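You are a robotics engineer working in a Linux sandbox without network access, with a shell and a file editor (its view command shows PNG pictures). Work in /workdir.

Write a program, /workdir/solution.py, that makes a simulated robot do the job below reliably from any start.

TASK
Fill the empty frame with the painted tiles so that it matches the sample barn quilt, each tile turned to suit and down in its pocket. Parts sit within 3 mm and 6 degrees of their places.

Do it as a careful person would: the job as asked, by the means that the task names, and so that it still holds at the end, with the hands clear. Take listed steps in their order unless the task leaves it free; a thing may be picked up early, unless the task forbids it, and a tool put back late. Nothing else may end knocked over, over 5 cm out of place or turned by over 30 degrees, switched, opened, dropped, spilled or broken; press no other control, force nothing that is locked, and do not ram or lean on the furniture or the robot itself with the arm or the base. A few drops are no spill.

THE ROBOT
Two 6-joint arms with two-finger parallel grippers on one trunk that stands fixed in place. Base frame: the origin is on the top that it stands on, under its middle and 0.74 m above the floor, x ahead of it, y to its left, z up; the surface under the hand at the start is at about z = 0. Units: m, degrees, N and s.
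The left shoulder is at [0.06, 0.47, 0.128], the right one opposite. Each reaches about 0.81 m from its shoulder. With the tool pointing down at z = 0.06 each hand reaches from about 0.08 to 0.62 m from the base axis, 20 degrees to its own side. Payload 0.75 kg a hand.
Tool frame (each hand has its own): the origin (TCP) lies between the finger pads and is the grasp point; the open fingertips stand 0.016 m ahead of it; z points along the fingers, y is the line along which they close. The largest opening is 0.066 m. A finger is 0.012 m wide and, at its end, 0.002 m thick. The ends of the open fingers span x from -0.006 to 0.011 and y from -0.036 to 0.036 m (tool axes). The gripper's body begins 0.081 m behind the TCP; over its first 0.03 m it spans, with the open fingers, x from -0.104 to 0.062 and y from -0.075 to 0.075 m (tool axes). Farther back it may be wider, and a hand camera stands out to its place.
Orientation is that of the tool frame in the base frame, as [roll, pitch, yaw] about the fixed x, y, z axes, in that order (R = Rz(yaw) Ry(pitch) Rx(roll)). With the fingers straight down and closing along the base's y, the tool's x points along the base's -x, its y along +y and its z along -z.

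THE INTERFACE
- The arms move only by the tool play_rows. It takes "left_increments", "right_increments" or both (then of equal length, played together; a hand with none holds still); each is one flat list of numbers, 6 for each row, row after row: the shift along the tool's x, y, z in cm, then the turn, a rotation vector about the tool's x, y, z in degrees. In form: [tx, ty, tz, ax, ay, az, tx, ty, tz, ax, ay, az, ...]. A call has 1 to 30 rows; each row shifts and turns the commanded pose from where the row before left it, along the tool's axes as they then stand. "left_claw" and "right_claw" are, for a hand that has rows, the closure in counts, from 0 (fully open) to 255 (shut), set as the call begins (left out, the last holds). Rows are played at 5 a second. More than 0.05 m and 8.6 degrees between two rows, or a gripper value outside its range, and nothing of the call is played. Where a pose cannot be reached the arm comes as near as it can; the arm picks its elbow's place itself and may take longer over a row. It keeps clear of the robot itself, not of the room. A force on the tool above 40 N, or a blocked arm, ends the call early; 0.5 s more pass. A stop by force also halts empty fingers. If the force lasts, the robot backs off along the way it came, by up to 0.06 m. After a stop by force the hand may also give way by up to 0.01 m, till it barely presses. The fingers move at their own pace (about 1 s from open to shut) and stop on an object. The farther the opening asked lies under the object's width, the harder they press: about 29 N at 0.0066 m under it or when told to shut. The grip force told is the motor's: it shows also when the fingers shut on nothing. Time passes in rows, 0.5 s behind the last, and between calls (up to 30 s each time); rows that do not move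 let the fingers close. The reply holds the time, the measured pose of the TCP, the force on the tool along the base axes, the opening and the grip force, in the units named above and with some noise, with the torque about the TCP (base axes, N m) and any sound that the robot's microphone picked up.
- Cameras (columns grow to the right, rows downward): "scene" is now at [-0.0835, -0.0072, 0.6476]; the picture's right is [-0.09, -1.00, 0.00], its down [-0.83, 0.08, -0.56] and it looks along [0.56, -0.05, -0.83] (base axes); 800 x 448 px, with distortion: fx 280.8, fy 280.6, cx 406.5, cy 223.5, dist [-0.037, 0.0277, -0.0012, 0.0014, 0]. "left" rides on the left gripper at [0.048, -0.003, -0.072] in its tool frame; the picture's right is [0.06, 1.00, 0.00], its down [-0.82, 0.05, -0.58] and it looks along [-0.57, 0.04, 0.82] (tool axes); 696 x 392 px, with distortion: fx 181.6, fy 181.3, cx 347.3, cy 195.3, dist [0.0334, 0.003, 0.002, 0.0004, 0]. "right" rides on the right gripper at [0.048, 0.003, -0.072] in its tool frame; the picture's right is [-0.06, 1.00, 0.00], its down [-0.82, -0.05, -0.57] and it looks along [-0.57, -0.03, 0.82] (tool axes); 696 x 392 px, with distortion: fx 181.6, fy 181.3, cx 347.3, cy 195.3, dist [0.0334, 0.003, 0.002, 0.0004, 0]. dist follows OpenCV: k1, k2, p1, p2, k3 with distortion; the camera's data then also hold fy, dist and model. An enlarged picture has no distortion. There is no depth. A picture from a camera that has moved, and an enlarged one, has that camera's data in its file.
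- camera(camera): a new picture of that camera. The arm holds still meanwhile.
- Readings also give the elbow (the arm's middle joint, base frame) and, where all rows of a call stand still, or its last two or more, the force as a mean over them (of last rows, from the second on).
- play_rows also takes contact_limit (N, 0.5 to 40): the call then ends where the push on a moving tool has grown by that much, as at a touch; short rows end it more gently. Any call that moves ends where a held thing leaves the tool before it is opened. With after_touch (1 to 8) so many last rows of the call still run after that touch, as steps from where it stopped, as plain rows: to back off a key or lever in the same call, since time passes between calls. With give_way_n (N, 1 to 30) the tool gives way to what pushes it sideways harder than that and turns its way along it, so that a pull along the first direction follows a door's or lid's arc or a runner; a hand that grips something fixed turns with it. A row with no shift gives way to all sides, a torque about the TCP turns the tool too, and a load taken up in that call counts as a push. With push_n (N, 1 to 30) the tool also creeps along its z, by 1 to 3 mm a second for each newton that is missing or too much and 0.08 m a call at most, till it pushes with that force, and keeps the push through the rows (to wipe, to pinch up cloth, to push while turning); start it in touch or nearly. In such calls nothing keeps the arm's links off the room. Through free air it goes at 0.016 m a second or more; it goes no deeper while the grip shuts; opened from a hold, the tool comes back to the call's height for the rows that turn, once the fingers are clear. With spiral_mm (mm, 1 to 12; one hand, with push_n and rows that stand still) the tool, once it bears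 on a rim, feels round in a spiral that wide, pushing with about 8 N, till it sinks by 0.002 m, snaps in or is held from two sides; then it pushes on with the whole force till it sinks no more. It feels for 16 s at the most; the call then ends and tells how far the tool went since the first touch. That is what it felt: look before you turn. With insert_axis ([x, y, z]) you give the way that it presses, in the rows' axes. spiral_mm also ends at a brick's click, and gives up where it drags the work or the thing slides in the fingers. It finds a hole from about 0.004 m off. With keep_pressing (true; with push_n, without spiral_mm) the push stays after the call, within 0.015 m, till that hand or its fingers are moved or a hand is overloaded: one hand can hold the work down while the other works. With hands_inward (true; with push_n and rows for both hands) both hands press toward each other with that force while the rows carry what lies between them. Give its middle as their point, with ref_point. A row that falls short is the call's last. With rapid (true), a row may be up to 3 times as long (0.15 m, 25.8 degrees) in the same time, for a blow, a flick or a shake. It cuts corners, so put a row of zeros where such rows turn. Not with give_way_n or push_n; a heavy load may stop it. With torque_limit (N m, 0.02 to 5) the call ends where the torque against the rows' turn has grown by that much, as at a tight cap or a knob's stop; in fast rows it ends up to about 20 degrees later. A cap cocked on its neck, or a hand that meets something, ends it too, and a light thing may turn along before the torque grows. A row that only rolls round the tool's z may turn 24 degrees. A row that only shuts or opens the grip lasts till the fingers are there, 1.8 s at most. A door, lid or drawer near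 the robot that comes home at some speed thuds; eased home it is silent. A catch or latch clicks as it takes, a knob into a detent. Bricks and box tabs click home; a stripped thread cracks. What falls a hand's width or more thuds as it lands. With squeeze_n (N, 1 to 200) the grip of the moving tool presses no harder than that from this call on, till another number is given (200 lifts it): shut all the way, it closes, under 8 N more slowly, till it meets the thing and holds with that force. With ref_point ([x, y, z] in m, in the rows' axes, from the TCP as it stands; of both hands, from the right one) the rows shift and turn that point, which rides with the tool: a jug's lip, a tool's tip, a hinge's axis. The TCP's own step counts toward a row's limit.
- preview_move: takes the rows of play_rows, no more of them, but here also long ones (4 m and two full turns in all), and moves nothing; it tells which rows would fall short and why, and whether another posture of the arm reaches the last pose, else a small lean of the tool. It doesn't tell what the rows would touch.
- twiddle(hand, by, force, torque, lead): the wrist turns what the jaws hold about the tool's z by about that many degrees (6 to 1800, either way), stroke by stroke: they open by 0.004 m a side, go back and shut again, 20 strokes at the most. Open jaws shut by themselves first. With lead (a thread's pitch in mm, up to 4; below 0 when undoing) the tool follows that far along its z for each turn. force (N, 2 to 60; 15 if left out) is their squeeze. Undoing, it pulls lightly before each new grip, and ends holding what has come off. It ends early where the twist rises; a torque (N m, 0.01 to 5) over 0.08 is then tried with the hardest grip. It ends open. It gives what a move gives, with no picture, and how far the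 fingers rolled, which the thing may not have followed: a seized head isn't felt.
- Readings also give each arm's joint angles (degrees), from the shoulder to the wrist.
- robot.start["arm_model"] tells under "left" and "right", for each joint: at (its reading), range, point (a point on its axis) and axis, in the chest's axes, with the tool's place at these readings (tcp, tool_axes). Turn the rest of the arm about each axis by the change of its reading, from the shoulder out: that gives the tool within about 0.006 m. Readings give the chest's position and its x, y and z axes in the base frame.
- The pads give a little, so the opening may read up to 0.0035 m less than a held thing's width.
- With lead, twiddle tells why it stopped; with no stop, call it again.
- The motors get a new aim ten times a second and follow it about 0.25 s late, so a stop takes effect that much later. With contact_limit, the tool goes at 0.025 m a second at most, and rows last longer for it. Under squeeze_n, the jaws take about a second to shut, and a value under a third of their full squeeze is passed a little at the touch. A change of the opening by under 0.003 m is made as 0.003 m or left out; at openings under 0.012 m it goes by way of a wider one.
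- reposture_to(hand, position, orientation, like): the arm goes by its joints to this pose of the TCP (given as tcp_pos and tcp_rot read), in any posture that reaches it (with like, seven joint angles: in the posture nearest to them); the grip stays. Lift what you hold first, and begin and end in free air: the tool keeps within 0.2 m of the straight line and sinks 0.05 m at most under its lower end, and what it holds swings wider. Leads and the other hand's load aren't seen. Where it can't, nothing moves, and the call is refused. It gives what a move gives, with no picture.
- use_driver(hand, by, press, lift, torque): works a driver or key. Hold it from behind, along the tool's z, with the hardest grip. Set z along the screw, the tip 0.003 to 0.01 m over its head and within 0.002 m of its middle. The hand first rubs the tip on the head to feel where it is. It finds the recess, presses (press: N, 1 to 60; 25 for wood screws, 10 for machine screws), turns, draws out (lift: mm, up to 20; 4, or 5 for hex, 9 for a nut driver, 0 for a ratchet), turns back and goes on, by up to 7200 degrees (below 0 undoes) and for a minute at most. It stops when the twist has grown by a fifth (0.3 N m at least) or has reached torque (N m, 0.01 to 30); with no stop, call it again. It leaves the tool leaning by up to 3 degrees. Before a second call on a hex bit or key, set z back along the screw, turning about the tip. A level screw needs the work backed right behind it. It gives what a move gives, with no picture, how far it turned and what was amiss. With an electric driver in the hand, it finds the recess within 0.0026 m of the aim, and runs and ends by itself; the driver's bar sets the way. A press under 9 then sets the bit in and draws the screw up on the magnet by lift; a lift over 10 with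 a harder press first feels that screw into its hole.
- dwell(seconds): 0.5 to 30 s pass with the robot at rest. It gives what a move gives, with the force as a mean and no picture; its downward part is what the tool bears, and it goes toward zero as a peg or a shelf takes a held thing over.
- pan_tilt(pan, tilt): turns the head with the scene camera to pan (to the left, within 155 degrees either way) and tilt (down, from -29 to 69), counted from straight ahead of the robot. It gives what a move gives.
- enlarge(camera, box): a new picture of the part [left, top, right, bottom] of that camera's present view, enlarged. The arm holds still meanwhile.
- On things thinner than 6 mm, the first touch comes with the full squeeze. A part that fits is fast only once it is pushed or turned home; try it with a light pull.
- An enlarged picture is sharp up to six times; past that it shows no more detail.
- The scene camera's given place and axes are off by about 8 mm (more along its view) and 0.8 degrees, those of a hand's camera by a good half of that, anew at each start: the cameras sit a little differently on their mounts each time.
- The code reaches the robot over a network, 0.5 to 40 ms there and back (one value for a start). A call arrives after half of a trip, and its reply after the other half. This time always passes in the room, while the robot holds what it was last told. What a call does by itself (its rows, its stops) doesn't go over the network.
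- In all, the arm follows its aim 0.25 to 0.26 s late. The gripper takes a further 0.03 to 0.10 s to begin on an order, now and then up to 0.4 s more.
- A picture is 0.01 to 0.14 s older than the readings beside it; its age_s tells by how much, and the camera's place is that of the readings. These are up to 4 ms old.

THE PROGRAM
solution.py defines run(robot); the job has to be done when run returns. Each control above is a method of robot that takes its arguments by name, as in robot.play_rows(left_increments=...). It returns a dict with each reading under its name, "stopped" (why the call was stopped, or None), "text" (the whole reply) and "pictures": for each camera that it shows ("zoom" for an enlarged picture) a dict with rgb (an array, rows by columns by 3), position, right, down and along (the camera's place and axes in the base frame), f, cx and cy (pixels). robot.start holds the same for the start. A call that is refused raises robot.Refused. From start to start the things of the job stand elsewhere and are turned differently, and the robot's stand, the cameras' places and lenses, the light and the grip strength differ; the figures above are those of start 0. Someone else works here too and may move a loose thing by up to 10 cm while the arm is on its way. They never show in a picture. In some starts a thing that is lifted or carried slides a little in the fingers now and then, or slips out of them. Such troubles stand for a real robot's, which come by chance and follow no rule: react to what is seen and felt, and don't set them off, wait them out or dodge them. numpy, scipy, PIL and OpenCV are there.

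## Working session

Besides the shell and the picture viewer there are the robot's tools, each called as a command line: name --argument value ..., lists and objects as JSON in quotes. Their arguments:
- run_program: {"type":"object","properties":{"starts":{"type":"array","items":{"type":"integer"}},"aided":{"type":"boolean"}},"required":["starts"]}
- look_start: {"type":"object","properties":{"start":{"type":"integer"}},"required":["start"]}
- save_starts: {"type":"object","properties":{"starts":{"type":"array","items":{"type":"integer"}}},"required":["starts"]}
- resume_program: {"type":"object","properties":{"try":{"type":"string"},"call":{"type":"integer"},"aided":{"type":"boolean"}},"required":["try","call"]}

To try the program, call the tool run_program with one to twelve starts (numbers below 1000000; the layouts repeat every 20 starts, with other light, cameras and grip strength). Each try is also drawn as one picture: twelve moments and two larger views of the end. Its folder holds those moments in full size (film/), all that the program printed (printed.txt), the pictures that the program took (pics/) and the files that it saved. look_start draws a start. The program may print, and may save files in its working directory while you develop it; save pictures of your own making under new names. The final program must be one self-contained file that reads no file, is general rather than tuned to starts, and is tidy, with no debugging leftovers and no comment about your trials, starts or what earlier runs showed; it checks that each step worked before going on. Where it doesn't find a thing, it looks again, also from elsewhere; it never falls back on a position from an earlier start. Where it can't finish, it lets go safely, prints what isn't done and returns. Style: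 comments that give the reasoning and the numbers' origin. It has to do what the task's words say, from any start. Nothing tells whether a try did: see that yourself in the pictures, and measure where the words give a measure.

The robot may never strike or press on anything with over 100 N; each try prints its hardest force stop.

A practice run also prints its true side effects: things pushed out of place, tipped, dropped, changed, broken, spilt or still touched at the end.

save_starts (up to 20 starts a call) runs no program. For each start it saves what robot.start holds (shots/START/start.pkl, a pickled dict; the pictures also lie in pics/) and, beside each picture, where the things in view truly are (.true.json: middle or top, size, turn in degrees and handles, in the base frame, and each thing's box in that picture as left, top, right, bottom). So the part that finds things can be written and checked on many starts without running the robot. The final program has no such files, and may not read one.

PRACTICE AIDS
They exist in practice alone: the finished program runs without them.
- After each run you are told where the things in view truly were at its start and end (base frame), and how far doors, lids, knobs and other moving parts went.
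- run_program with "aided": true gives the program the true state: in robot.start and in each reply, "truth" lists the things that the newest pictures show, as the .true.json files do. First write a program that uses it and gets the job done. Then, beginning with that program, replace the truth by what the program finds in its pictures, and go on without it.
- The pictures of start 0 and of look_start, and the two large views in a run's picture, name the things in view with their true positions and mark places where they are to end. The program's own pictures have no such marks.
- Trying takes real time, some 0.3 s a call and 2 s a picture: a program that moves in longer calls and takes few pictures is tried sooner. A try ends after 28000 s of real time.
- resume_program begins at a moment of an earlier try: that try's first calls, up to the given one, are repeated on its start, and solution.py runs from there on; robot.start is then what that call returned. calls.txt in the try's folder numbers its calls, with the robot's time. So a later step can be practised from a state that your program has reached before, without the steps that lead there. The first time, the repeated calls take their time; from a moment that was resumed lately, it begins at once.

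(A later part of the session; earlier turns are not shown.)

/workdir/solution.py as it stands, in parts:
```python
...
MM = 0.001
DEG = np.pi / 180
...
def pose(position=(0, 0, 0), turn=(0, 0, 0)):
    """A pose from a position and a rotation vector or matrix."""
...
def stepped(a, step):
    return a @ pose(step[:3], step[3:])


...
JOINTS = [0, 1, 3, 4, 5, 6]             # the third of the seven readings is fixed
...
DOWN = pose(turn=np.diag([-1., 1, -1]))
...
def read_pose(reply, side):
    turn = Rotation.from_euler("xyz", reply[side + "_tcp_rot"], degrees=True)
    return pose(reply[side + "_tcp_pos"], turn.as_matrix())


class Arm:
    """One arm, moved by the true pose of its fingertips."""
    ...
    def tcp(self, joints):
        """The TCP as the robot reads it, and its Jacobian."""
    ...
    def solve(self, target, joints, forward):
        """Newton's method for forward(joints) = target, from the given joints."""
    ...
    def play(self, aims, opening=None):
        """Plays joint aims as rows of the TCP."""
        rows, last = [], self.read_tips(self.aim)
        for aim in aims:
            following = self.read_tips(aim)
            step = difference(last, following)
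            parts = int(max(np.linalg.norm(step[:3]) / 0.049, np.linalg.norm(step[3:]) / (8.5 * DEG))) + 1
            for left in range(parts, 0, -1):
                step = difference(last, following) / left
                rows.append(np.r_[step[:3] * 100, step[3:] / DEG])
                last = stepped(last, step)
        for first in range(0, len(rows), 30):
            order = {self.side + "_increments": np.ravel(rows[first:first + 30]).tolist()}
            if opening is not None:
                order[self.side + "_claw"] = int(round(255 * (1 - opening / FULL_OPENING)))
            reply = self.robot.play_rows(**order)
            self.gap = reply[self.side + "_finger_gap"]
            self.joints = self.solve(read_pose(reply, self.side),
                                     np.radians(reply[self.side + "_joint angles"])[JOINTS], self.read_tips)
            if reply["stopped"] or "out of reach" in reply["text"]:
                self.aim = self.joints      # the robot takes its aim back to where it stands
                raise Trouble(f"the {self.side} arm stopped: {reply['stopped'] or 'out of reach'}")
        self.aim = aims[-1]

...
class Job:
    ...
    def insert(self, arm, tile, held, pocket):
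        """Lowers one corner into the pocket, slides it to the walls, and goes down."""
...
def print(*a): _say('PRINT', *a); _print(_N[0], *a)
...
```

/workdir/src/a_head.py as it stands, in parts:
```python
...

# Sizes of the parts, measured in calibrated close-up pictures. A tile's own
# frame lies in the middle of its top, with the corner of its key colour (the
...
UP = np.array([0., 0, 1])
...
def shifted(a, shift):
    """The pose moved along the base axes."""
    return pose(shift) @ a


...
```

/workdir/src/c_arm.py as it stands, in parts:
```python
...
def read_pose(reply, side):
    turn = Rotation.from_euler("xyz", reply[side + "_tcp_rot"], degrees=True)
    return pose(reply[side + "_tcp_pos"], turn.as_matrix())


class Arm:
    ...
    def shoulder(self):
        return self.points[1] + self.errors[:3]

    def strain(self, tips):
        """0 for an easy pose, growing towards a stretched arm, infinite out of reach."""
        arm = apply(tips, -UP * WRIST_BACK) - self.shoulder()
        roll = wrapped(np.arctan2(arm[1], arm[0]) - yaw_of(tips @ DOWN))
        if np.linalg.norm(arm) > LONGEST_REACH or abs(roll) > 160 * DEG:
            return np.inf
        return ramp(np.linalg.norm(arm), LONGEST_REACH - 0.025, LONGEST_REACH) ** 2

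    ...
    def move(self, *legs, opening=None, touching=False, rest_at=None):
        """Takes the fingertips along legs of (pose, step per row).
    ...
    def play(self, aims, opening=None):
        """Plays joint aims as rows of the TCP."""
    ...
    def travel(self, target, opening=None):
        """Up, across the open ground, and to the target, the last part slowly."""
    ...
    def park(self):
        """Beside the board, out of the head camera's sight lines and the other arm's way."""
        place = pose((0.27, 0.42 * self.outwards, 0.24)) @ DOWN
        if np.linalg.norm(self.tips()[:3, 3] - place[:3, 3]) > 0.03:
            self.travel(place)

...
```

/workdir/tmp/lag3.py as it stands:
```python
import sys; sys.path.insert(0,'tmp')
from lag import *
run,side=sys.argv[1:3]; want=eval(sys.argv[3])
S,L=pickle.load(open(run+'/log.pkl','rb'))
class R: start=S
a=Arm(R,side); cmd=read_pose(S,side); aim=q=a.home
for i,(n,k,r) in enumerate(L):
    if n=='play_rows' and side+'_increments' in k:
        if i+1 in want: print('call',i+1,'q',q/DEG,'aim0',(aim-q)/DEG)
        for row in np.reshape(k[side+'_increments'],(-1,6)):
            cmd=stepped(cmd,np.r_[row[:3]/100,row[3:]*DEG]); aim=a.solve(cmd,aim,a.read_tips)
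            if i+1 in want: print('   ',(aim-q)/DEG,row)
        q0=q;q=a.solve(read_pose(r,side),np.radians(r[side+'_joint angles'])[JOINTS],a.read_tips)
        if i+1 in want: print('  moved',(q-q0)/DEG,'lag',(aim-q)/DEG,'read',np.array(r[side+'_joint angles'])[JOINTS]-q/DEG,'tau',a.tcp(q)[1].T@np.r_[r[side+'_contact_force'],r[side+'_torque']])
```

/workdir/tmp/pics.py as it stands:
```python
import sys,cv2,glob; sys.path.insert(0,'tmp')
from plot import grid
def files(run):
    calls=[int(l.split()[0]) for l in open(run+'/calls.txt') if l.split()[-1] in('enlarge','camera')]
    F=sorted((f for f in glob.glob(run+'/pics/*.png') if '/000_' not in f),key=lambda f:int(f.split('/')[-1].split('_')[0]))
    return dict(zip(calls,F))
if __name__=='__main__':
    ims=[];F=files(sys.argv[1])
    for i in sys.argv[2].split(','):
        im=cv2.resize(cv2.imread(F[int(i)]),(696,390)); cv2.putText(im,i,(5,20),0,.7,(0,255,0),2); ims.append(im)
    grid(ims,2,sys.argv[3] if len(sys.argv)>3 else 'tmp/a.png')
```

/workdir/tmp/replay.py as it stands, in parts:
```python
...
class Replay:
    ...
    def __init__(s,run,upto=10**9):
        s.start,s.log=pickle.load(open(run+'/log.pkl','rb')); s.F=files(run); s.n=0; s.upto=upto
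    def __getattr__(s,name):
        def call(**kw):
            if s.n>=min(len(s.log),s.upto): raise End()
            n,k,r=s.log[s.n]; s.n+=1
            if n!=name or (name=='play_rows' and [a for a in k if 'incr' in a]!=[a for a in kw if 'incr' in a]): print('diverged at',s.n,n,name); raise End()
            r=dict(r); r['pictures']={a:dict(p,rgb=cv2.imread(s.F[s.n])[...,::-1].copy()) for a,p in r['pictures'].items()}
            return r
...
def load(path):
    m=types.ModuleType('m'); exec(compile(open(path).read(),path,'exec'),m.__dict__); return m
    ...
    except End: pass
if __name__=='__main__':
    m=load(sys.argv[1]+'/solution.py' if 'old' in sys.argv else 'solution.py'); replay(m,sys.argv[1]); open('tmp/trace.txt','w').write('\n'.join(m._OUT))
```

```bash
cd /workdir && for s in 10 16; do echo == $s; grep -v '    tile\|  frame' runs/009_start$s/trace.txt | cut -c1-190 | sed -n '/survey/,$p' | grep -v 'move.* \(75\.\|240\.\)\]' | head -75; done
```

```text
== 10
36 survey 0 20 [('p', 474, 267, 24, 1), ('b', 477, 49, 24, 1), ('b', 251, 346, 22, 1), ('p', 289, 266, 23, 1), ('t', 172, -242, 23, 12), ('t', 457, -93, 25, 1), ('r', 361, -343, 23, 0), ('b'
36 PICK left red [273. 151.  25.] tilt 0 0 0
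39   move l [271. 150.  34.] err [-0.4  0.4  0.9  0.   0.1  0.2] lag [ 0.11  0.47  0.4  -0.12 -0.45  0.1 ] F [0.9, -0.7, 2.5] gap 56.0 
41   move l [272. 151.  19.] err [-0.3 -1.1  0.  -0.3  0.2  0.2] lag [-0.06  0.42  0.46 -0.15 -0.32 -0.02] F [0.4, -0.5, 2.6] gap 56.0 
42   claw 0 38.8 32.9 [271.5 150.3  17.8]
42 INSERT (0, 0) yaw -1
43   move l [378.  74.  58.] err [-0.2  0.  -1.2  0.   0.1  0.1] lag [-0.04  0.34  0.36  0.07 -0.28 -0.06] F [0.4, 0.2, 2.9] gap 38.8 
44   held [-0.3 -0.1 -7.2] change [ 0.  -0.1 -1.3 -1.   0.3  0. ] feet [30.4 29.  31.4 32.8]
45   move l [379.  74.  40.] err [-0.3 -0.3 -1.4  0.2  0.2  0.2] lag [-0.12  0.07  0.61  0.14 -0.49 -0.38] F [-0.3, 0.9, 1.1] gap 38.8 
46   move l [380.  75.  28.] err [-0.4 -0.4  0.2  0.1  0.3 -0.1] lag [ 0.03 -0.69  0.33 -0.16 -0.52  0.02] F [-4.0, 3.5, -0.8] gap 38.8 T
47   held [-0.2 -0.1 -7.3] change [ 0.1  0.  -0.1  0.1 -0.3  0.1] feet [ 1.9 -0.1  2.   4.1]
48   claw 43 42.7 0.0 [380.9  73.7  28.4]
49   move l [381.  74.  53.] err [ 0.1 -0.2 -0.1 -0.2 -0.1  0.1] lag [ 0.12 -1.07 -0.79 -0.19  0.52 -0.1 ] F [2.7, -1.4, -3.1] gap 42.7 
50 PRINT Looking again: the tile does not lie flat in its pocket
53 survey 0 6 [('b', 463, -181, 27, 2), ('r', 383, 74, 29, 1), ('t', 397, 285, 24, 1), ('r', 361, -343, 24, 6), ('t', 171, -241, 26, 13), ('r', 599, 42, 27, 12)]
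53 PICK left red [383.  74.  29.] tilt 1 0 0
56   move l [380.  74.  41.] err [ 0.5 -0.5  0.9 -0.  -0.1 -0.3] lag [ 0.11  0.15  0.74 -0.11 -0.51  0.17] F [2.2, -0.4, 3.1] gap 42.7 
58   move l [380.  74.  25.] err [-0.3 -0.1 -0.5  0.2  0.2  0. ] lag [ 0.09 -0.04  0.95 -0.12 -0.78  0.09] F [-1.3, 1.7, 4.8] gap 42.7 
59   claw 0 38.8 33.1 [380.   74.2  24.6]
59 INSERT (0, 0) yaw -1
60   move l [378.  74.  58.] err [-0.2  0.8 -0.9  0.2  0.1 -0. ] lag [-0.05  0.01  0.72  0.17 -0.64 -0.04] F [-0.9, 1.0, 1.9] gap 38.8 
61   held [-0.1 -0.  -6.6] change [ 0.2 -0.  -0.1  0.1  0.1 -0.2] feet [29.7 27.7 29.9 31.9]
62   move l [379.  74.  40.] err [ 0.3 -0.2 -0.  -0.2 -0.1  0.2] lag [ 0.14  0.14  0.54  0.13 -0.28 -0.23] F [0.1, -0.1, 1.1] gap 38.8 
63   move l [380.  75.  28.] err [-0.  -0.2 -1.6 -0.1  0.1  0.1] lag [ 0.06 -0.63 -0.16 -0.1   0.17 -0.01] F [0.4, 0.0, -2.2] gap 38.8 T
64   held [-0.1  0.  -6.6] change [ 0.   0.   0.   0.1 -0.3  0.1] feet [ 0.4 -1.8  0.2  2.4]
65   claw 43 42.7 0.1 [379.4  75.7  27.3]
66   move l [379.  76.  52.] err [ 0.5 -1.1 -1.4  0.1  0.3 -0.1] lag [ 0.13 -1.66 -0.08 -0.24 -0.04  0.15] F [1.6, -0.5, -4.2] gap 42.7 
67 PRINT Looking again: the tile does not lie flat in its pocket
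70 survey 0 18 [('b', 477, 49, 24, 1), ('b', 251, 346, 22, 1), ('p', 289, 266, 23, 1), ('p', 323, 384, 23, 1), ('p', 474, 267, 24, 1), ('t', 456, -92, 25, 1), ('r', 383, 75, 28, 0), ('r', 36
70 PICK left red [383.  75.  28.] tilt 0 0 0
73   move l [379.  75.  41.] err [-0.2 -0.7  1.1 -0.2 -0.1  0. ] lag [ 0.05  0.11  0.73  0.15 -0.48  0.04] F [0.4, -1.0, 2.3] gap 42.7 
74 PRINT Looking again: the red tile is not where it was
77 survey 0 6 [('t', 172, -242, 23, 12), ('b', 465, -182, 25, 1), ('t', 474, -364, 20, 0), ('r', 389, -235, 20, 1), ('t', 394, 283, 28, 1), ('r', 359, -342, 26, 8)]
77 PICK right red [ 389. -235.   20.] tilt 1 0 0
80   move r [ 383. -235.   35.] err [-0.2  0.5  0.4  0.3  0.2 -0.2] lag [ 0.18  0.67  0.42 -0.5  -0.36  0.29] F [0.6, 1.1, 2.5] gap 56.0 
82   move r [ 383. -235.   19.] err [-0.5  2.7 -0.3  0.3  0.1 -0.3] lag [-0.06  0.52  0.6  -0.4  -0.28 -0.04] F [2.2, 0.5, 2.8] gap 56.0 
83   move r [ 383. -235.   19.] err [-1.8  1.2  1.9  0.3  0.2  0.3] lag [-0.2  -0.7   0.4  -0.68  0.06  0.1 ] F [5.3, 5.8, -2.4] gap 56.0 T
84   claw 0 38.8 32.9 [ 381.1 -234.7   21.1]
84 INSERT (0, 3) yaw -91
85   move r [377. -55.  60.] err [-2.   1.5 -1.9 -0.1  0.2  0.2] lag [-0.13  0.39  0.5   0.13 -0.24 -0.33] F [1.3, 1.8, 3.2] gap 38.8 
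86   held [-1.2 -0.2 -4.5] change [ 0.3 -0.2 -0.3 -0.2  0.   0.1] feet [29.3 27.3 29.4 31.4]
87   move r [377. -56.  42.] err [ 0.6 -0.3 -1.2 -0.2  0.2  0.2] lag [-0.09  0.09  0.87  0.09 -0.54 -0.1 ] F [0.4, -1.7, 1.7] gap 38.8 
88   move r [379. -57.  31.] err [ 0.   0.1 -0.6 -0.1  0.3  0.2] lag [-0.01 -0.82  0.59 -0.23 -0.47  0.3 ] F [2.0, 2.4, -0.1] gap 38.8 T
89   held [-1.2 -0.2 -4.4] change [-0.   0.   0.   0.1 -0.2 -0. ] feet [ 1.1 -1.1  0.9  3.1]
90   claw 43 42.7 0.0 [380.1 -56.7  30.1]
91   move r [380. -57.  55.] err [ 1.5 -0.7  0.3 -0.2 -0.2  0.1] lag [ 0.08 -1.45  0.02  0.01 -0.07  0.32] F [1.0, 0.7, -3.5] gap 42.7 
94 PICK left teal [394. 283.  28.] tilt 1 0 0
97   move l [393. 284.  35.] err [-0.6 -0.6  0.5 -0.7  0.1  0.2] lag [ 0.3   0.3   0.56 -0.87 -0.33  0.5 ] F [0.5, 0.4, 2.5] gap 55.6 
99   move l [394. 284.  19.] err [-0.8 -1.8 -0.9 -0.2  0.1  0. ] lag [-0.01  0.15  0.57 -0.51 -0.25  0.22] F [0.5, 0.2, 3.4] gap 55.6 
100   move l [394. 284.  19.] err [-2.8 -0.   1.2  0.1  0.5  0.1] lag [-0.11 -1.25  0.52 -0.54 -0.37 -0.13] F [3.3, -2.7, -3.3] gap 55.6 T
101   claw 0 38.8 32.4 [391.5 284.4  21.5]
101 INSERT (1, 0) yaw -91
102   move l [336.  78.  59.] err [-0.1  1.   0.1  0.1 -0.2 -0.1] lag [ 0.12  0.41  0.23 -0.1  -0.09 -0.04] F [-0.7, -0.5, 3.0] gap 38.8 
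103   held [-2.3  0.1 -3.8] change [ 0.5  0.1  1.   0.5 -0.3  0. ] feet [29.9 31.8 29.7 27.8]
104   move l [336.  77.  43.] err [-0.1 -0.4 -0.4 -0.   0.1  0.3] lag [ 0.15  0.3   0.34 -0.32 -0.13 -0.03] F [0.5, 0.2, 2.8] gap 38.8 
105   move l [334.  78.  31.] err [ 0.4  0.6 -0.9  0.2  0.   0. ] lag [ 0.1  -0.69 -0.02  0.05  0.01 -0.14] F [0.9, -1.1, -1.2] gap 38.8 T
106   held [-2.3  0.  -3.9] change [ 0.1 -0.  -0.1  0.1  0.3  0. ] feet [ 0.8  2.8  1.1 -0.9]
107   claw 43 42.7 0.0 [334.5  78.7  30.2]
108   move l [335.  79.  55.] err [ 0.3 -0.4  2.3  0.   0.   0.1] lag [ 0.07 -1.31 -0.18  0.06 -0.03 -0.21] F [1.0, -1.4, -3.8] gap 42.7 
110 PICK right blue [ 465. -182.   25.] tilt 1 2 0
114   move r [ 464. -183.   35.] err [ 0.2  0.2  0.8  0.4  0.3 -0.2] lag [ 0.23  0.24  0.84 -0.79 -0.49  0.49] F [0.9, 1.3, 2.9] gap 55.6 
115 PRINT Looking again: the blue tile is not where it was
120 survey 2 18 [('b', 477, 49, 24, 1), ('b', 251, 346, 22, 1), ('p', 289, 266, 23, 1), ('p', 475, 268, 23, 1), ('t', 172, -242, 23, 12), ('p', 323, 383, 23, 1), ('t', 457, -93, 24, 1), ('r'
120 PRINT Not done: pockets (row, column) [(0, 0), (0, 1), (0, 2), (1, 1), (1, 2), (1, 3), (2, 0), (2, 1), (2, 2), (2, 3), (3, 0), (3, 1), (3, 2), (3, 3)].
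== 16
36 survey 0 19 [('t', 187, -276, 22, 21), ('p', 482, -28, 26, 1), ('p', 365, 202, 23, 1), ('r', 439, 203, 24, 1), ('r', 267, -358, 20, 2), ('t', 354, -323, 31, 0), ('t', 492, 362, 23, 1), ('
36 PICK left red [439. 203.  24.] tilt 1 0 0
39   move l [436. 204.  36.] err [-0.9 -0.1  1.1 -0.3 -0.  -0. ] lag [-0.12  0.53  0.17  0.08 -0.24 -0.12] F [1.2, -0.2, 3.3] gap 55.9 
41   move l [436. 204.  19.] err [-0.2 -0.3  0.7 -0.1 -0.3  0.1] lag [-0.15  0.79 -0.15  0.27  0.15 -0.37] F [-0.7, -0.8, 3.1] gap 55.9 
42   claw 0 38.9 33.7 [434.1 203.4  17.2]
42 INSERT (0, 0) yaw 0
43   move l [387.  42.  59.] err [ 1.3 -0.9 -1.2  0.2 -0.3 -0.2] lag [-0.04  0.28  0.53  0.55 -0.19 -0.25] F [0.8, -1.1, 2.6] gap 38.9 
44   held [-1.   0.  -8.2] change [-1.2  0.  -2.9 -0.6  0.8  0.1] feet [31.8 30.4 32.8 34.3]
45   move l [386.  42.  39.] err [-0.8  1.5 -8.8  0.7  0.5 -0.1] lag [-0.02 -0.5   0.26  0.36 -0.06 -0.15] F [5.1, -4.4, 1.6] gap 38.9 
46   move l [386.  42.  29.] err [ 0.2  0.8  0.6  0.3 -0.  -0.1] lag [-0.04 -1.53  0.59  0.51 -0.56 -0.18] F [7.1, -8.1, -1.0] gap 38.9 
47   move l [386.  42.  29.] err [ 0.2  0.8  0.9  0.2 -0.1 -0.1] lag [-0.06 -1.47  0.54  0.52 -0.48 -0.29] F [8.0, -10.6, -0.6] gap 38.9 
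48   move l [386.  42.  29.] err [ 0.5  1.3 -0.6  0.2 -0.2 -0.1] lag [-0.15 -0.1   0.21  0.68 -0.19 -0.26] F [0.4, -0.2, 0.8] gap 38.9 
49   move l [388.  44.  27.] err [-0.9  0.2 -0.3  0.1 -0.   0.2] lag [-0.18 -0.78 -0.22  0.32  0.06 -0.38] F [1.0, -1.8, -2.3] gap 38.9 T
50   held [-0.8 -0.  -8.4] change [ 0.1 -0.  -0.2  0.1 -0.2  0. ] feet [2.4 0.3 2.2 4.3]
51   claw 43 42.8 0.1 [387.1  44.   27.1]
52   move l [387.  44.  52.] err [ 0.5  0.1  1.9 -0.  -0.3  0.4] lag [-0.05 -1.31 -0.56  0.22  0.32 -0.19] F [1.6, -1.6, -4.4] gap 42.8 
54 PICK right blue [ 496. -439.   21.] tilt 13 0 0
57   move r [ 496. -441.   32.] err [-0.8  3.4 -2.9  1.1  0.6 -0.4] lag [-0.12  0.3   0.05 -0.85 -0.26  0.09] F [1.1, 0.4, 3.4] gap 55.9 
58 PRINT Looking again: the blue tile is not where it was
62 survey 1 18 [('p', 481, -28, 26, 1), ('t', 187, -276, 22, 21), ('p', 366, 202, 23, 1), ('r', 267, -358, 21, 2), ('p', 529, 202, 23, 15), ('t', 492, 362, 23, 1), ('r', 472, -257, 25, 1), (
62 PICK right blue [ 454. -504.   20.] tilt 1 0 0
65   move r [ 459. -508.   26.] err [ 0.2  2.7 -1.   1.  -0.5 -0. ] lag [ 0.2   0.47 -0.38 -1.45  0.42  0.86] F [0.0, -0.6, 2.5] gap 55.9 
67   move r [ 459. -508.   11.] err [ 1.6  1.7 -0.4  0.8 -0.1 -0.4] lag [ 0.2   0.22 -0.04 -1.33 -0.04  0.75] F [0.3, 0.1, 2.9] gap 55.9 
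68   move r [ 459. -508.   11.] err [ 1.8  3.   0.9  1.  -0.5 -0.6] lag [ 0.24 -1.17 -0.06 -1.69  0.17  0.89] F [7.5, -1.5, -1.5] gap 55.9 T
69   claw 0 38.9 32.6 [ 460.2 -505.6   11.9]
69 INSERT (0, 1) yaw 90
71   move r [387.   2.  59.] err [ 1.1  1.9  8.7  0.6 -0.5 -0.4] lag [ 0.09 -1.02  1.07  0.11 -0.64 -0.36] F [6.8, 9.1, 2.5] gap 38.9 
72   held [ 2.7 -0.2 -4.7] change [-0.3 -0.2  0.4  0.7  0.9 -0.3] feet [39.6 40.9 38.9 37.6]
73   move r [387.   2.  42.] err [-0.2 -0.9 -3.8 -0.2  0.   0.1] lag [-0.1   0.37 -0.52  0.22  0.36  0.01] F [-4.7, -5.2, -1.0] gap 38.9 
74   move r [387.   2.  38.] err [ 1.4  1.6  1.4  0.3 -0.3 -0.6] lag [-0.12  0.21 -0.03  0.31  0.04 -0.02] F [-2.8, -3.2, 0.2] gap 38.9 
75   move r [387.   2.  38.] err [-1.   0.   0.2  0.   0.4 -0.1] lag [-0.06 -1.1   0.07 -0.11  0.11 -0.12] F [8.6, 13.1, 0.3] gap 38.9 
76   move r [387.   2.  37.] err [ 1.2 -0.6 -0.7 -0.1 -0.2 -0.1] lag [ 0.14 -1.06 -0.05 -0.14  0.11 -0.17] F [9.2, 11.9, 0.0] gap 38.9 
77   move r [388.   1.  31.] err [-0.2  0.2 -0.9 -0.1  0.2 -0.3] lag [ 0.   -0.61 -0.11 -0.11  0.03 -0.06] F [1.0, 2.5, -0.7] gap 38.9 T
78   held [ 2.8 -0.1 -4.8] change [ 0.   0.  -0.1  0.1 -0.1 -0.1] feet [ 1.   3.1  0.9 -1.2]
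79   claw 43 42.8 0.0 [388.4   0.3  29.8]
80   move r [388.   0.  55.] err [ 0.2  0.2 -1.8 -0.2  0.1 -0.7] lag [ 0.1  -0.05 -0.45  0.13  0.28 -0.06] F [2.2, 2.2, 0.5] gap 42.8 
81 PRINT Looking again: the tile does not lie flat in its pocket
85 survey 1 19 [('p', 481, -28, 26, 1), ('t', 187, -276, 22, 21), ('p', 366, 202, 23, 1), ('b', 389, -1, 31, 1), ('r', 267, -358, 20, 2), ('t', 355, -323, 31, 0), ('p', 529, 202, 23, 15), ('
85 PICK right blue [389.  -1.  31.] tilt 1 0 -10
89   move r [388.  -2.  42.] err [-0.   0.2  1.9 -0.   0.1  0.1] lag [-0.1   0.3   0.41  0.2  -0.43 -0.09] F [0.5, 2.1, 2.3] gap 42.8 
91   move r [388.  -2.  23.] err [ 0.6 -0.6  3.2  0.  -0.1 -0.2] lag [ 0.15  0.6   0.44 -0.19 -0.45  0.24] F [1.0, 0.5, 5.0] gap 42.8 
92   move r [388.  -2.  23.] err [ 0.7 -0.4  3.2  0.  -0.2 -0.3] lag [ 0.16  0.81  0.48  0.41 -0.52 -0.46] F [-5.3, -8.1, 4.8] gap 42.8 T
93   claw 0 38.9 33.9 [388.2  -1.6  26.1]
93 INSERT (0, 1) yaw 90
94   move r [387.  -1.  61.] err [ 0.6 -0.8 -0.  -0.1  0.  -0.2] lag [ 0.01  0.47  0.49  0.25 -0.46 -0.21] F [0.4, 1.1, 2.4] gap 38.9 
95   held [-1.8 -0.3 -5.4] change [-0.9 -0.3 -2.7 -0.5  0.6 -0. ] feet [33.3 35.8 34.1 31.6]
96   move r [387.  -2.  41.] err [-0.1  0.4 -1.   0.1  0.1 -0. ] lag [ 0.17  0.43  0.36  0.11 -0.2  -0.15] F [1.1, 1.9, 2.7] gap 38.9 
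97   move r [388.  -4.  29.] err [-2.1  0.6 -1.6  0.   0.2 -0. ] lag [-0.09 -0.21 -0.3  -0.14  0.19 -0.  ] F [-2.6, -1.2, -2.6] gap 38.9 T
98   held [-1.8 -0.3 -5.4] change [ 0.  -0.   0.  -0.1  0.1 -0.2] feet [ 0.6  2.8  0.8 -1.5]
99   claw 43 42.8 0.0 [386.1  -3.8  29.2]
100   move r [386.  -4.  54.] err [-0.8 -2.2 -5.  -0.5  0.1 -0.3] lag [ 0.12 -0.93 -1.11  0.04  0.62  0.11] F [1.5, 1.3, -3.6] gap 42.8 
101 PRINT Looking again: the tile does not lie flat in its pocket
105 survey 1 18 [('p', 481, -28, 26, 1), ('t', 187, -276, 22, 21), ('p', 366, 202, 23, 1), ('b', 388, -2, 31, 2), ('r', 267, -358, 21, 2), ('t', 354, -323, 31, 0), ('t', 492, 362, 23, 1), ('
105 PICK right blue [388.  -2.  31.] tilt 2 0 0
109   move r [387.  -2.  41.] err [-2.6  1.5 -0.2 -0.2  0.   0.2] lag [-0.35 -1.15  0.68  0.38 -0.63 -0.21] F [7.7, 10.7, 0.1] gap 42.8 
111   move r [387.  -2.  25.] err [-0.8  0.5  0.4  0.  -0.2 -0.1] lag [-0.27  0.55  0.23  0.1  -0.12 -0.06] F [1.0, 0.9, 2.6] gap 42.8 
112   claw 0 38.9 33.0 [386.6  -1.6  25.7]
112 INSERT (0, 1) yaw 90
113   move r [387.  -0.  58.] err [-0.6  0.7  4.   0.5  0.2 -0.1] lag [-0.1  -0.85  0.58 -0.06 -0.55 -0.24] F [7.0, 10.1, 1.6] gap 38.9 
114   held [ 0.1 -0.1 -5.6] change [-0.4 -0.1  0.   0.   0.7 -0. ] feet [34.4 36.7 34.7 32.5]
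115   move r [386.  -2.  40.] err [-1.  -0.2 -4.1 -0.1 -0.  -0.1] lag [-0.09  0.55 -0.4   0.    0.31 -0.42] F [1.6, 2.8, 1.4] gap 38.9 
116   move r [386.  -2.  35.] err [ 0.5  3.6  3.1  0.7 -0.3 -0. ] lag [-0.28  0.35  0.01  0.19 -0.29 -0.51] F [-6.3, -8.4, -0.5] gap 38.9 
117   move r [386.  -2.  37.] err [-1.3 -0.5 -3.2 -0.1  0.1  0.5] lag [-0.25 -0.8  -0.65 -0.08  0.79  0.  ] F [9.9, 15.3, -1.0] gap 38.9 
118   move r [386.  -2.  33.] err [ 1.7  2.5  3.2  0.6 -0.7  0.1] lag [-0.24  0.68 -0.83  0.07  0.21  0.09] F [-1.9, 0.6, 2.2] gap 38.9 
119   move r [388.  -3.  28.] err [-0.4  1.6  0.1  0.4 -0.2 -0.1] lag [-0.15  0.06 -0.88  0.04  0.62 -0.27] F [-4.0, -4.4, -3.8] gap 38.9 T
120   held [-0.  -0.2 -6. ] change [-0.1 -0.  -0.4 -0.1  3.   0.1] feet [0.8 2.9 2.6 0.5]
121   claw 43 42.8 0.0 [388.2  -1.7  29. ]
122   move r [388.  -2.  54.] err [ 0.7  0.4  2.1 -0.  -0.1 -0.1] lag [ 0.04 -1.04 -0.29  0.12 -0.05 -0.05] F [-0.3, -0.9, -3.5] gap 42.8 
123 PICK right teal [ 187. -276.   22.] tilt 21 1 0
126   move r [ 182. -275.   32.] err [ 0.7  2.   1.5  0.5 -0.4  0. ] lag [-0.21  0.77  0.04  0.45 -0.24 -0.69] F [-0.1, 1.2, 3.9] gap 55.9 
128   move r [ 188. -275.   17.] err [ 0.3  1.4  0.7  0.6 -0.4  0.3] lag [-0.44  1.07 -0.24  0.75  0.27 -0.86] F [-1.4, -0.3, 3.4] gap 55.9 
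129   move r [ 188. -275.   17.] err [ 0.9 -1.3 -0.7 -0.2 -0.3 -0.1] lag [-0.29  0.86 -0.86  1.04  0.51 -1.26] F [-1.7, -3.4, -0.9] gap 55.9 T
130   claw 0 38.9 32.8 [ 188.9 -276.5   16. ]
130 INSERT (0, 2) yaw -90
132   move r [387. -43.  57.] err [-0.6  0.3 -2.3  0.2  0.5  0.5] lag [-0.18  0.69 -0.11 -0.02 -0.13 -0.05] F [-1.4, -1.6, 1.6] gap 38.9 
```

```bash
cd /workdir && python tmp/lag3.py runs/009_start16 left "(43,45,46,47,48)" | cut -c1-200; grep -n '^44 \|^45 ' runs/009_start16/trace.txt | cut -c1-200
```

```text
call 43 q [ 35.32  29.37  85.54   0.54  68.49 -32.19] aim0 [-0.18  0.45 -0.09  0.08 -0.04 -0.24]
    [-0.12 -0.74 -0.95 -0.18  0.42  0.23] [-0.34  0.25 -1.4  -1.05 -1.22 -0.3 ]
    [-0.13 -1.88 -2.02 -0.2   2.62  0.26] [ 0.08 -0.05 -1.45 -0.01  0.01 -0.03]
    [-0.14 -2.92 -3.22 -0.22  4.87  0.3 ] [ 0.08 -0.05 -1.45 -0.01  0.01 -0.03]
    [-0.15 -3.86 -4.57 -0.23  7.17  0.34] [ 0.08 -0.05 -1.45 -0.01  0.01 -0.03]
    [-0.15 -4.7  -6.07 -0.25  9.51  0.37] [ 0.08 -0.05 -1.45 -0.01  0.01 -0.03]
    [ 0.04 -4.7  -5.14  0.1   8.98  0.37] [ 0.06 -0.36  0.48  0.49  0.16  0.11]
    [ 1.04 -6.9  -1.6   0.11  7.61  1.34] [ 0.57 -1.27  0.07 -0.04  0.01  0.01]
    [ 1.04 -5.47 -2.54  0.11  8.15  1.34] [-0.19  0.12  0.65  0.53  0.89 -0.01]
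    [ 2.14 -4.55 -4.01  0.35  8.75  6.75] [-0.88 -0.59 -0.01  0.17 -0.03 -4.35]
    [ 3.22 -3.58 -5.57  0.59  9.38 12.15] [-0.83 -0.66 -0.01  0.17 -0.02 -4.37]
    [ 4.28 -2.58 -7.22  0.83 10.04 17.56] [-0.78 -0.72 -0.01  0.17 -0.   -4.38]
    [ 5.31 -1.52 -8.95  1.07 10.74 22.96] [-0.72 -0.78 -0.01  0.17  0.01 -4.4 ]
    [  6.32  -0.42 -10.78   1.3   11.47  28.36] [-0.66 -0.83 -0.    0.17  0.03 -4.42]
    [  7.31   0.73 -12.7    1.54  12.25  33.77] [-0.59 -0.88 -0.    0.17  0.04 -4.43]
    [  8.27   1.94 -14.74   1.77  13.08  39.17] [-0.52 -0.92  0.    0.17  0.05 -4.45]
    [  9.22   3.21 -16.89   2.    13.96  44.57] [-0.45 -0.96  0.    0.16  0.06 -4.46]
    [ 10.14   4.54 -19.17   2.23  14.9   49.98] [-0.37 -0.99  0.01  0.16  0.08 -4.47]
    [ 11.03   5.94 -21.59   2.45  15.9   55.38] [-0.29 -1.02  0.01  0.15  0.09 -4.48]
    [ 11.91   7.42 -24.17   2.68  16.98  60.78] [-0.21 -1.03  0.01  0.14  0.1  -4.49]
    [ 12.77   8.99 -26.94   2.9   18.15  66.19] [-0.13 -1.05  0.01  0.14  0.11 -4.5 ]
    [ 13.6   10.67 -29.92   3.12  19.42  71.59] [-0.05 -1.05  0.02  0.13  0.12 -4.5 ]
    [ 14.42  12.47 -33.16   3.35  20.81  76.99] [ 0.04 -1.05  0.02  0.12  0.13 -4.5 ]
    [ 15.19  14.41 -36.69   3.58  22.31  82.4 ] [ 0.1  -1.04  0.02  0.15  0.12 -4.52]
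    [ 15.19  14.41 -35.76   3.58  21.77  81.9 ] [ 0.06  0.12  0.49 -0.3   0.25  0.43]
    [ 15.19  14.48 -35.11   3.59  21.06  81.85] [-0.03 -0.    0.4   0.    0.    0.  ]
    [ 15.19  14.57 -34.48   3.59  20.35  81.79] [-0.03 -0.    0.4   0.    0.    0.  ]
    [ 15.2   14.66 -33.88   3.59  19.65  81.74] [-0.03 -0.    0.4   0.    0.    0.  ]
    [ 15.2   14.77 -33.3    3.6   18.96  81.69] [-0.03 -0.    0.4   0.    0.    0.01]
    [ 15.2   14.77 -33.3    3.6   18.96  81.69] [-0. -0.  0.  0.  0. -0.]
  moved [ 15.23  14.5  -33.83   3.05  19.16  81.94] lag [-0.04  0.28  0.53  0.55 -0.19 -0.25] read [ 0.05  0.03 -0.11  0.01  0.05 -0.05] tau [ 0.05 -1.2  -0.78 -0.05  0.03  0.  ]
call 45 q [50.55 43.87 51.71  3.59 87.65 49.75] aim0 [-0.04  0.28  0.53  0.55 -0.19 -0.25]
    [-0.04 -1.03  0.49  0.24 -0.17  0.21] [-0.04 -0.02 -1.24  0.8  -1.08 -0.36]
    [-0.03 -1.6   2.07  0.28 -1.54  0.25] [ 0.06  0.07  0.28  0.31 -0.21 -0.1 ]
    [-0.02 -2.15  3.58  0.33 -2.88  0.28] [ 0.06  0.07  0.28  0.31 -0.21 -0.1 ]
    [-0.01 -2.67  5.05  0.38 -4.2   0.31] [ 0.06  0.07  0.28  0.31 -0.21 -0.1 ]
    [-0.01 -1.31  5.05  0.38 -4.2  -0.18] [ 0.    0.14  1.27 -1.04  0.87  0.4 ]
    [-0.01 -1.24  5.26  0.38 -4.47 -0.2 ] [-0.01  0.    0.17  0.    0.    0.  ]
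    [-0.01 -1.17  5.46  0.38 -4.74 -0.22] [-0.01  0.    0.17  0.    0.    0.  ]
    [-0.01 -1.1   5.66  0.39 -5.01 -0.24] [-0.01  0.    0.17  0.    0.    0.  ]
    [-0.01 -1.03  5.86  0.39 -5.28 -0.26] [-0.01  0.    0.17  0.    0.    0.  ]
    [-0.01 -0.95  6.05  0.39 -5.55 -0.28] [-0.01  0.    0.17  0.    0.    0.  ]
    [-0.01 -0.88  6.24  0.4  -5.81 -0.3 ] [-0.01  0.    0.17  0.    0.    0.  ]
    [-0.01 -0.88  6.24  0.4  -5.81 -0.3 ] [-0.  0.  0. -0. -0. -0.]
  moved [ 0.01 -0.37  5.98  0.03 -5.75 -0.14] lag [-0.02 -0.5   0.26  0.36 -0.07 -0.15] read [ 0.04  0.11 -0.09 -0.02  0.09 -0.01] tau [-0.64 -1.12 -1.89 -0.14 -1.03 -0.04]
call 46 q [50.56 43.49 57.69  3.62 81.91 49.61] aim0 [-0.02 -0.5   0.26  0.36 -0.07 -0.15]
    [-0.02 -1.45  0.3   0.27 -0.11 -0.15] [-0.03 -0.07 -0.86  0.66 -0.67  0.07]
    [-0.02 -1.63  0.75  0.33 -0.81 -0.16] [-0.03 -0.07  0.06  0.37 -0.25 -0.02]
    [-0.02 -1.82  1.19  0.39 -1.51 -0.16] [-0.03 -0.07  0.06  0.37 -0.24 -0.02]
    [-0.02 -1.82  1.19  0.39 -1.51 -0.16] [-0. -0.  0.  0. -0.  0.]
  moved [ 0.02 -0.29  0.6  -0.12 -0.94  0.02] lag [-0.04 -1.53  0.59  0.51 -0.56 -0.18] read [ 0.01  0.09 -0.09 -0.    0.04 -0.03] tau [-0.25 -0.1  -2.26 -0.07 -1.91 -0.05]
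call 47 q [50.59 43.21 58.29  3.5  80.96 49.63] aim0 [-0.04 -1.53  0.59  0.51 -0.56 -0.18]
    [-0.05 -1.56  0.61  0.39 -0.48 -0.27] [-0.01  0.06 -0.02 -0.13 -0.04  0.1 ]
    [-0.06 -1.59  0.78  0.51 -0.74 -0.29] [ 0.01 -0.04  0.05  0.17  0.01 -0.02]
    [-0.06 -1.59  0.78  0.51 -0.74 -0.29] [0. 0. 0. 0. 0. 0.]
  moved [ 0.   -0.12  0.23 -0.01 -0.26 -0.  ] lag [-0.06 -1.47  0.54  0.52 -0.48 -0.29] read [ 0.01  0.11 -0.13  0.01  0.09 -0.03] tau [ 0.15 -0.54 -3.06  0.11 -2.44 -0.01]
call 48 q [50.59 43.09 58.53  3.49 80.71 49.63] aim0 [-0.06 -1.47  0.54  0.52 -0.48 -0.29]
    [-0.15 -0.2   0.49  0.36 -0.32 -0.26] [-0.05  0.28  1.16 -1.15  0.77 -0.17]
    [-0.16 -0.17  0.54  0.49 -0.45 -0.27] [ 0.01 -0.04  0.05  0.12  0.06 -0.02]
    [-0.17 -0.14  0.59  0.61 -0.59 -0.29] [ 0.01 -0.04  0.05  0.12  0.06 -0.02]
    [-0.17 -0.14  0.59  0.61 -0.59 -0.29] [-0.  0.  0. -0. -0.  0.]
  moved [-0.02 -0.04  0.38 -0.07 -0.4  -0.03] lag [-0.15 -0.1   0.21  0.68 -0.19 -0.26] read [-0.07  0.05 -0.    0.08 -0.01  0.  ] tau [-0.11 -0.45 -0.33 -0.11 -0.07  0.01]
42:44     tile 0.69 37 [ 1.3  0.2  2.8  0.5  0.6 -0.2] z 65.3
43:44     tile 0.7 38 [ 1.3  0.1  2.8  0.6  0.8 -0.1] z 65.3
44:44   held [-1.   0.  -8.2] change [-1.2  0.  -2.9 -0.6  0.8  0.1] feet [31.8 30.4 32.8 34.3]
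45:44   frame l 0.92 136 [ 0.4  1.6  0.1  0.  -0.1  0.1]
46:45   move l [386.  42.  39.] err [-0.8  1.5 -8.8  0.7  0.5 -0.1] lag [-0.02 -0.5   0.26  0.36 -0.06 -0.15] F [5.1, -4.4, 1.6] gap 38.9 
```

```bash
cd /workdir && cat > tmp/dyn.py <<'E'
"""Fits a dead-band + first-order model of the joints to the recorded calls."""
import sys,pickle; sys.path.insert(0,'tmp')
from replay import *
from scipy.optimize import least_squares
m=load('solution.py'); globals().update({k:v for k,v in m.__dict__.items() if k not in('print','run','__name__')})
def data(run,side):
    S,L=pickle.load(open(run+'/log.pkl','rb'))
    touch={int(l.split()[0]) for l in open(run+'/trace.txt') if (' move ' in l and l.strip().endswith('T')) or ' claw ' in l}
    class R: start=S
    a=Arm(R,side); T0=read_pose(S,side); D=[]; q=a.home
    cmd=pose(T0[:3,3]+[0,0,.005],DOWN[:3,:3]); aim=a.solve(cmd,q,a.read_tips); t0=0
    for i,(n,k,r) in enumerate(L):
        if n=='play_rows' and side+'_increments' in k:
            A=[aim]; Js=[a.tcp(aim)[1]]; P=[cmd[:3,3]]
            for row in np.reshape(k[side+'_increments'],(-1,6)):
                cmd=stepped(cmd,np.r_[row[:3]/100,row[3:]*DEG])
                try: aim=a.solve(cmd,aim,a.read_tips)
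                except Trouble: pass
                A.append(aim); Js.append(a.tcp(aim)[1]); P.append(cmd[:3,3])
            q0=q;q=a.solve(read_pose(r,side),np.radians(r[side+'_joint angles'])[JOINTS],a.read_tips)
            if i+1 not in touch: D.append(dict(i=i+1,q0=q0,q=q,A=np.array(A),J=np.array(Js),P=np.array(P)-T0[:3,3],r=r,dt=r['time_s']-t0))
        t0=r.get('time_s',t0)
    return S,a,D
def pad(D,key,n): return np.array([np.concatenate([np.repeat(d[key][:1],n-len(d[key]),0),d[key]]) for d in D])
class Sim:
    def __init__(s,D):
        n=max(len(d['A']) for d in D); s.A=pad(D,'A',n); J=pad(D,'J',n); s.P=pad(D,'P',n); s.Ji=np.linalg.inv(J); s.lev=J[:,:,2]; s.q0=np.array([d['q0'] for d in D]); s.q=np.array([d['q'] for d in D]); s.n=n
        s.first=np.array([n-len(d['A']) for d in D]); s.Je=J[:,-1]
    def __call__(s,x):
        tw=np.concatenate([x[:3]*MM+np.cross(x[3:6]*DEG,s.P),np.broadcast_to(x[3:6]*DEG,s.P.shape)],-1)
        A=s.A+np.einsum('cnij,cnj->cni',s.Ji,tw)-(x[6:12]+x[18:24]*s.lev)*DEG; H=(x[12:18]+x[24:30]*abs(s.lev))*DEG
        q=s.q0.copy(); al=1-np.exp(-.1/np.maximum(x[30:36],.01))
        for k in range(1,s.n+2):
            k1=min(k,s.n-1);k0=min(k-1,s.n-1); on=(k>s.first)[:,None]
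            for f in(.5,1):
                e=A[:,k0]+f*(A[:,k1]-A[:,k0])-q; q=q+on*al*(e-np.clip(e,-H[:,k1],H[:,k1]))
        return q-s.q
X0=np.r_[np.zeros(12),.12,.5,.4,.15,.2,.2,np.zeros(12),np.full(6,.15)]
SG=np.r_[3,3,3,.3,.3,.3,np.full(6,1.),np.full(6,.5),np.full(12,3.),np.full(6,.2)]
if __name__=='__main__':
  for run in sys.argv[1:]:
    for side in('left','right'):
        S,a,D=data(run,side)
        if len(D)<20: continue
        sim=Sim(D); W=np.array([.05,.1,.1,.1,.1,.15])
        o=least_squares(lambda x:np.r_[(sim(x)/DEG/W).ravel(),(x-X0)/SG],X0,loss='soft_l1',x_scale=SG,max_nfev=40); x=o.x; e=sim(x)
        c=np.einsum('cij,cj->ci',sim.Je,e)
        print(run[5:],side,len(D),'G',x[:3],x[3:6],'\n  mid',x[6:12],'half',x[12:18],'tau',x[30:],'\n  grav',x[18:24],'gf',x[24:30],'\n  mad',np.median(abs(e),0)/DEG*1.48,'rms',np.sqrt((e**2).mean(0))/DEG,'xyz',np.sqrt((c[:,:3]**2).mean(0))/MM)
E
python tmp/dyn.py runs/009_start{0,3,10,16}
```

```text
009_start0 left 44 G [0.78 1.32 1.84] [-0.11 -0.   -0.11] 
  mid [-0.1   0.2   0.86 -0.    0.21  0.04] half [ 0.11 -0.2   0.23  0.17  0.14  0.22] tau [0.04 0.19 0.15 0.05 0.21 0.04] 
  grav [ 0.    2.47  4.75  2.38 -0.05  0.01] gf [-0.    1.88  0.54  0.46  1.8   0.  ] 
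  mad [0.08 0.15 0.26 0.12 0.29 0.15] rms [0.17 0.19 0.38 0.13 0.27 0.21] xyz [0.73 0.95 1.56]
009_start0 right 27 G [ 1.32 -0.67  2.77] [ 0.18 -0.47  0.13] 
  mid [-0.22  0.48 -0.31  0.01 -0.24 -0.07] half [ 0.15 -0.03  0.66  0.14  0.16  0.11] tau [0.04 0.08 0.07 0.12 0.25 0.16] 
  grav [ 0.    3.48  0.33  0.58 -0.49  0.  ] gf [-0.    1.64 -0.64 -0.55 -0.16  0.  ] 
  mad [0.13 0.12 0.11 0.13 0.12 0.2 ] rms [0.11 0.13 0.16 0.14 0.16 0.22] xyz [0.61 0.69 0.88]
009_start3 right 52 G [ 1.24 -1.78  2.12] [ 0.1  -0.13  0.19] 
  mid [-0.2   0.59 -1.06 -0.22  0.11 -0.12] half [ 0.12 -0.18  1.11  0.14  0.08  0.12] tau [-0.06  0.19  0.16  0.12  0.28  0.17] 
  grav [ 0.    3.34 -1.53  1.35  1.1  -0.  ] gf [-0.    2.16 -2.2  -0.29  5.41 -0.  ] 
  mad [0.08 0.19 0.29 0.08 0.23 0.16] rms [0.19 0.18 0.41 0.09 0.28 0.23] xyz [0.85 1.12 1.85]
009_start10 left 33 G [ 0.8   1.51 -1.99] [-0.01 -0.12 -0.12] 
  mid [-0.21  0.57  0.47 -0.12 -0.42 -0.1 ] half [0.1  0.28 0.17 0.08 0.17 0.15] tau [0.25 0.17 0.1  0.08 0.17 0.07] 
  grav [ 0.    3.16  1.83  2.73 -2.23  0.  ] gf [ 0.    0.94  0.46  2.68 -0.77  0.  ] 
  mad [0.04 0.13 0.13 0.06 0.13 0.14] rms [0.12 0.16 0.19 0.12 0.18 0.17] xyz [0.6  0.58 0.7 ]
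009_start10 right 22 G [ 1.39 -0.99  4.24] [ 0.16 -0.09  0.17] 
  mid [-0.15  0.81 -0.42  0.   -0.03 -0.16] half [0.08 0.07 0.7  0.11 0.17 0.19] tau [0.16 0.17 0.13 0.19 0.09 0.06] 
  grav [-0.    3.55  0.45  0.67  0.35 -0.  ] gf [-0.    1.37 -0.86 -0.93 -0.22  0.  ] 
  mad [0.09 0.1  0.14 0.12 0.12 0.12] rms [0.12 0.11 0.15 0.12 0.14 0.19] xyz [0.63 0.56 0.73]
009_start16 right 61 G [-0.36 -1.58  4.48] [ 0.37 -0.22  0.06] 
  mid [-0.16  0.19 -1.07  0.    0.03 -0.04] half [ 0.15  0.25 -0.13  0.06  0.13  0.16] tau [0.01 0.04 0.14 0.27 0.11 0.08] 
  grav [ 0.    2.58 -2.26  2.38  4.36  0.  ] gf [0.   0.95 1.66 1.88 6.8  0.  ] 
  mad [0.08 0.19 0.38 0.1  0.24 0.12] rms [0.11 0.21 0.37 0.12 0.26 0.18] xyz [0.75 0.85 1.56]
```

```bash
cd /workdir && cat > tmp/exp_tail.py <<'E'

import pickle
def run(robot):
    log=[]
    class Rec:
        start=robot.start
        def __getattr__(s,name):
            def call(**kw):
                r=getattr(robot,name)(**kw); q=dict(r); q['pictures']={}; log.append((name,kw,q)); return r
            return call
    R=Rec(); arms=[Arm(R,'left'),Arm(R,'right')]; rng=np.random.default_rng(int(abs(robot.start['left_tcp_pos'][0])*1e4))
    try:
        for a in arms:
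            p=[0.27,0.42*a.outwards,0.256]
            r=R.reposture_to(hand=a.side,position=p,orientation=[180,0,180]); print(r['text'][:330] if a.side=='left' else r[a.side+'_tcp_pos'], r[a.side+'_tcp_rot'],r['time_s'])
            a.joints=a.solve(read_pose(r,a.side),np.radians(r[a.side+'_joint angles'])[JOINTS],a.read_tips)
            a.aim=a.solve(pose(p)@DOWN,a.joints,a.read_tips); print((a.aim-a.joints)/DEG)
        for a in arms:
            a.learn_band=lambda *x:None
            n=0
            while n<14:
                p=np.array([rng.uniform(.2,.5),a.outwards*rng.uniform(-.08,.5),.125]) if n%2 else np.array([rng.uniform(.24,.4),a.outwards*rng.uniform(-.08,.1),.125])
                t=pose(p,UP*rng.uniform(-2.5,2.5))@DOWN
                if a.strain(t)>.9 or np.linalg.norm(p[:2]-a.shoulder()[:2])<.2: continue
                n+=1; a.travel(t)
                for k in range(3):
                    t=pose(t[:3,3]+[*rng.normal(0,1,2)*MM,-.012],UP*rng.normal(0,.01))@pose(turn=t[:3,:3])
                    a.move((t,3*MM))
                a.play([a.aim])
                a.move((shifted(t,UP*.025),6*MM))
            a.park()
    except Trouble as e: print(e)
    pickle.dump((robot.start,log),open('log.pkl','wb')); open('trace.txt','w').write('')
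E
cat src/a_head.py src/b_vision.py src/c_arm.py tmp/exp_tail.py > solution.py
```

```text
(no output)
```

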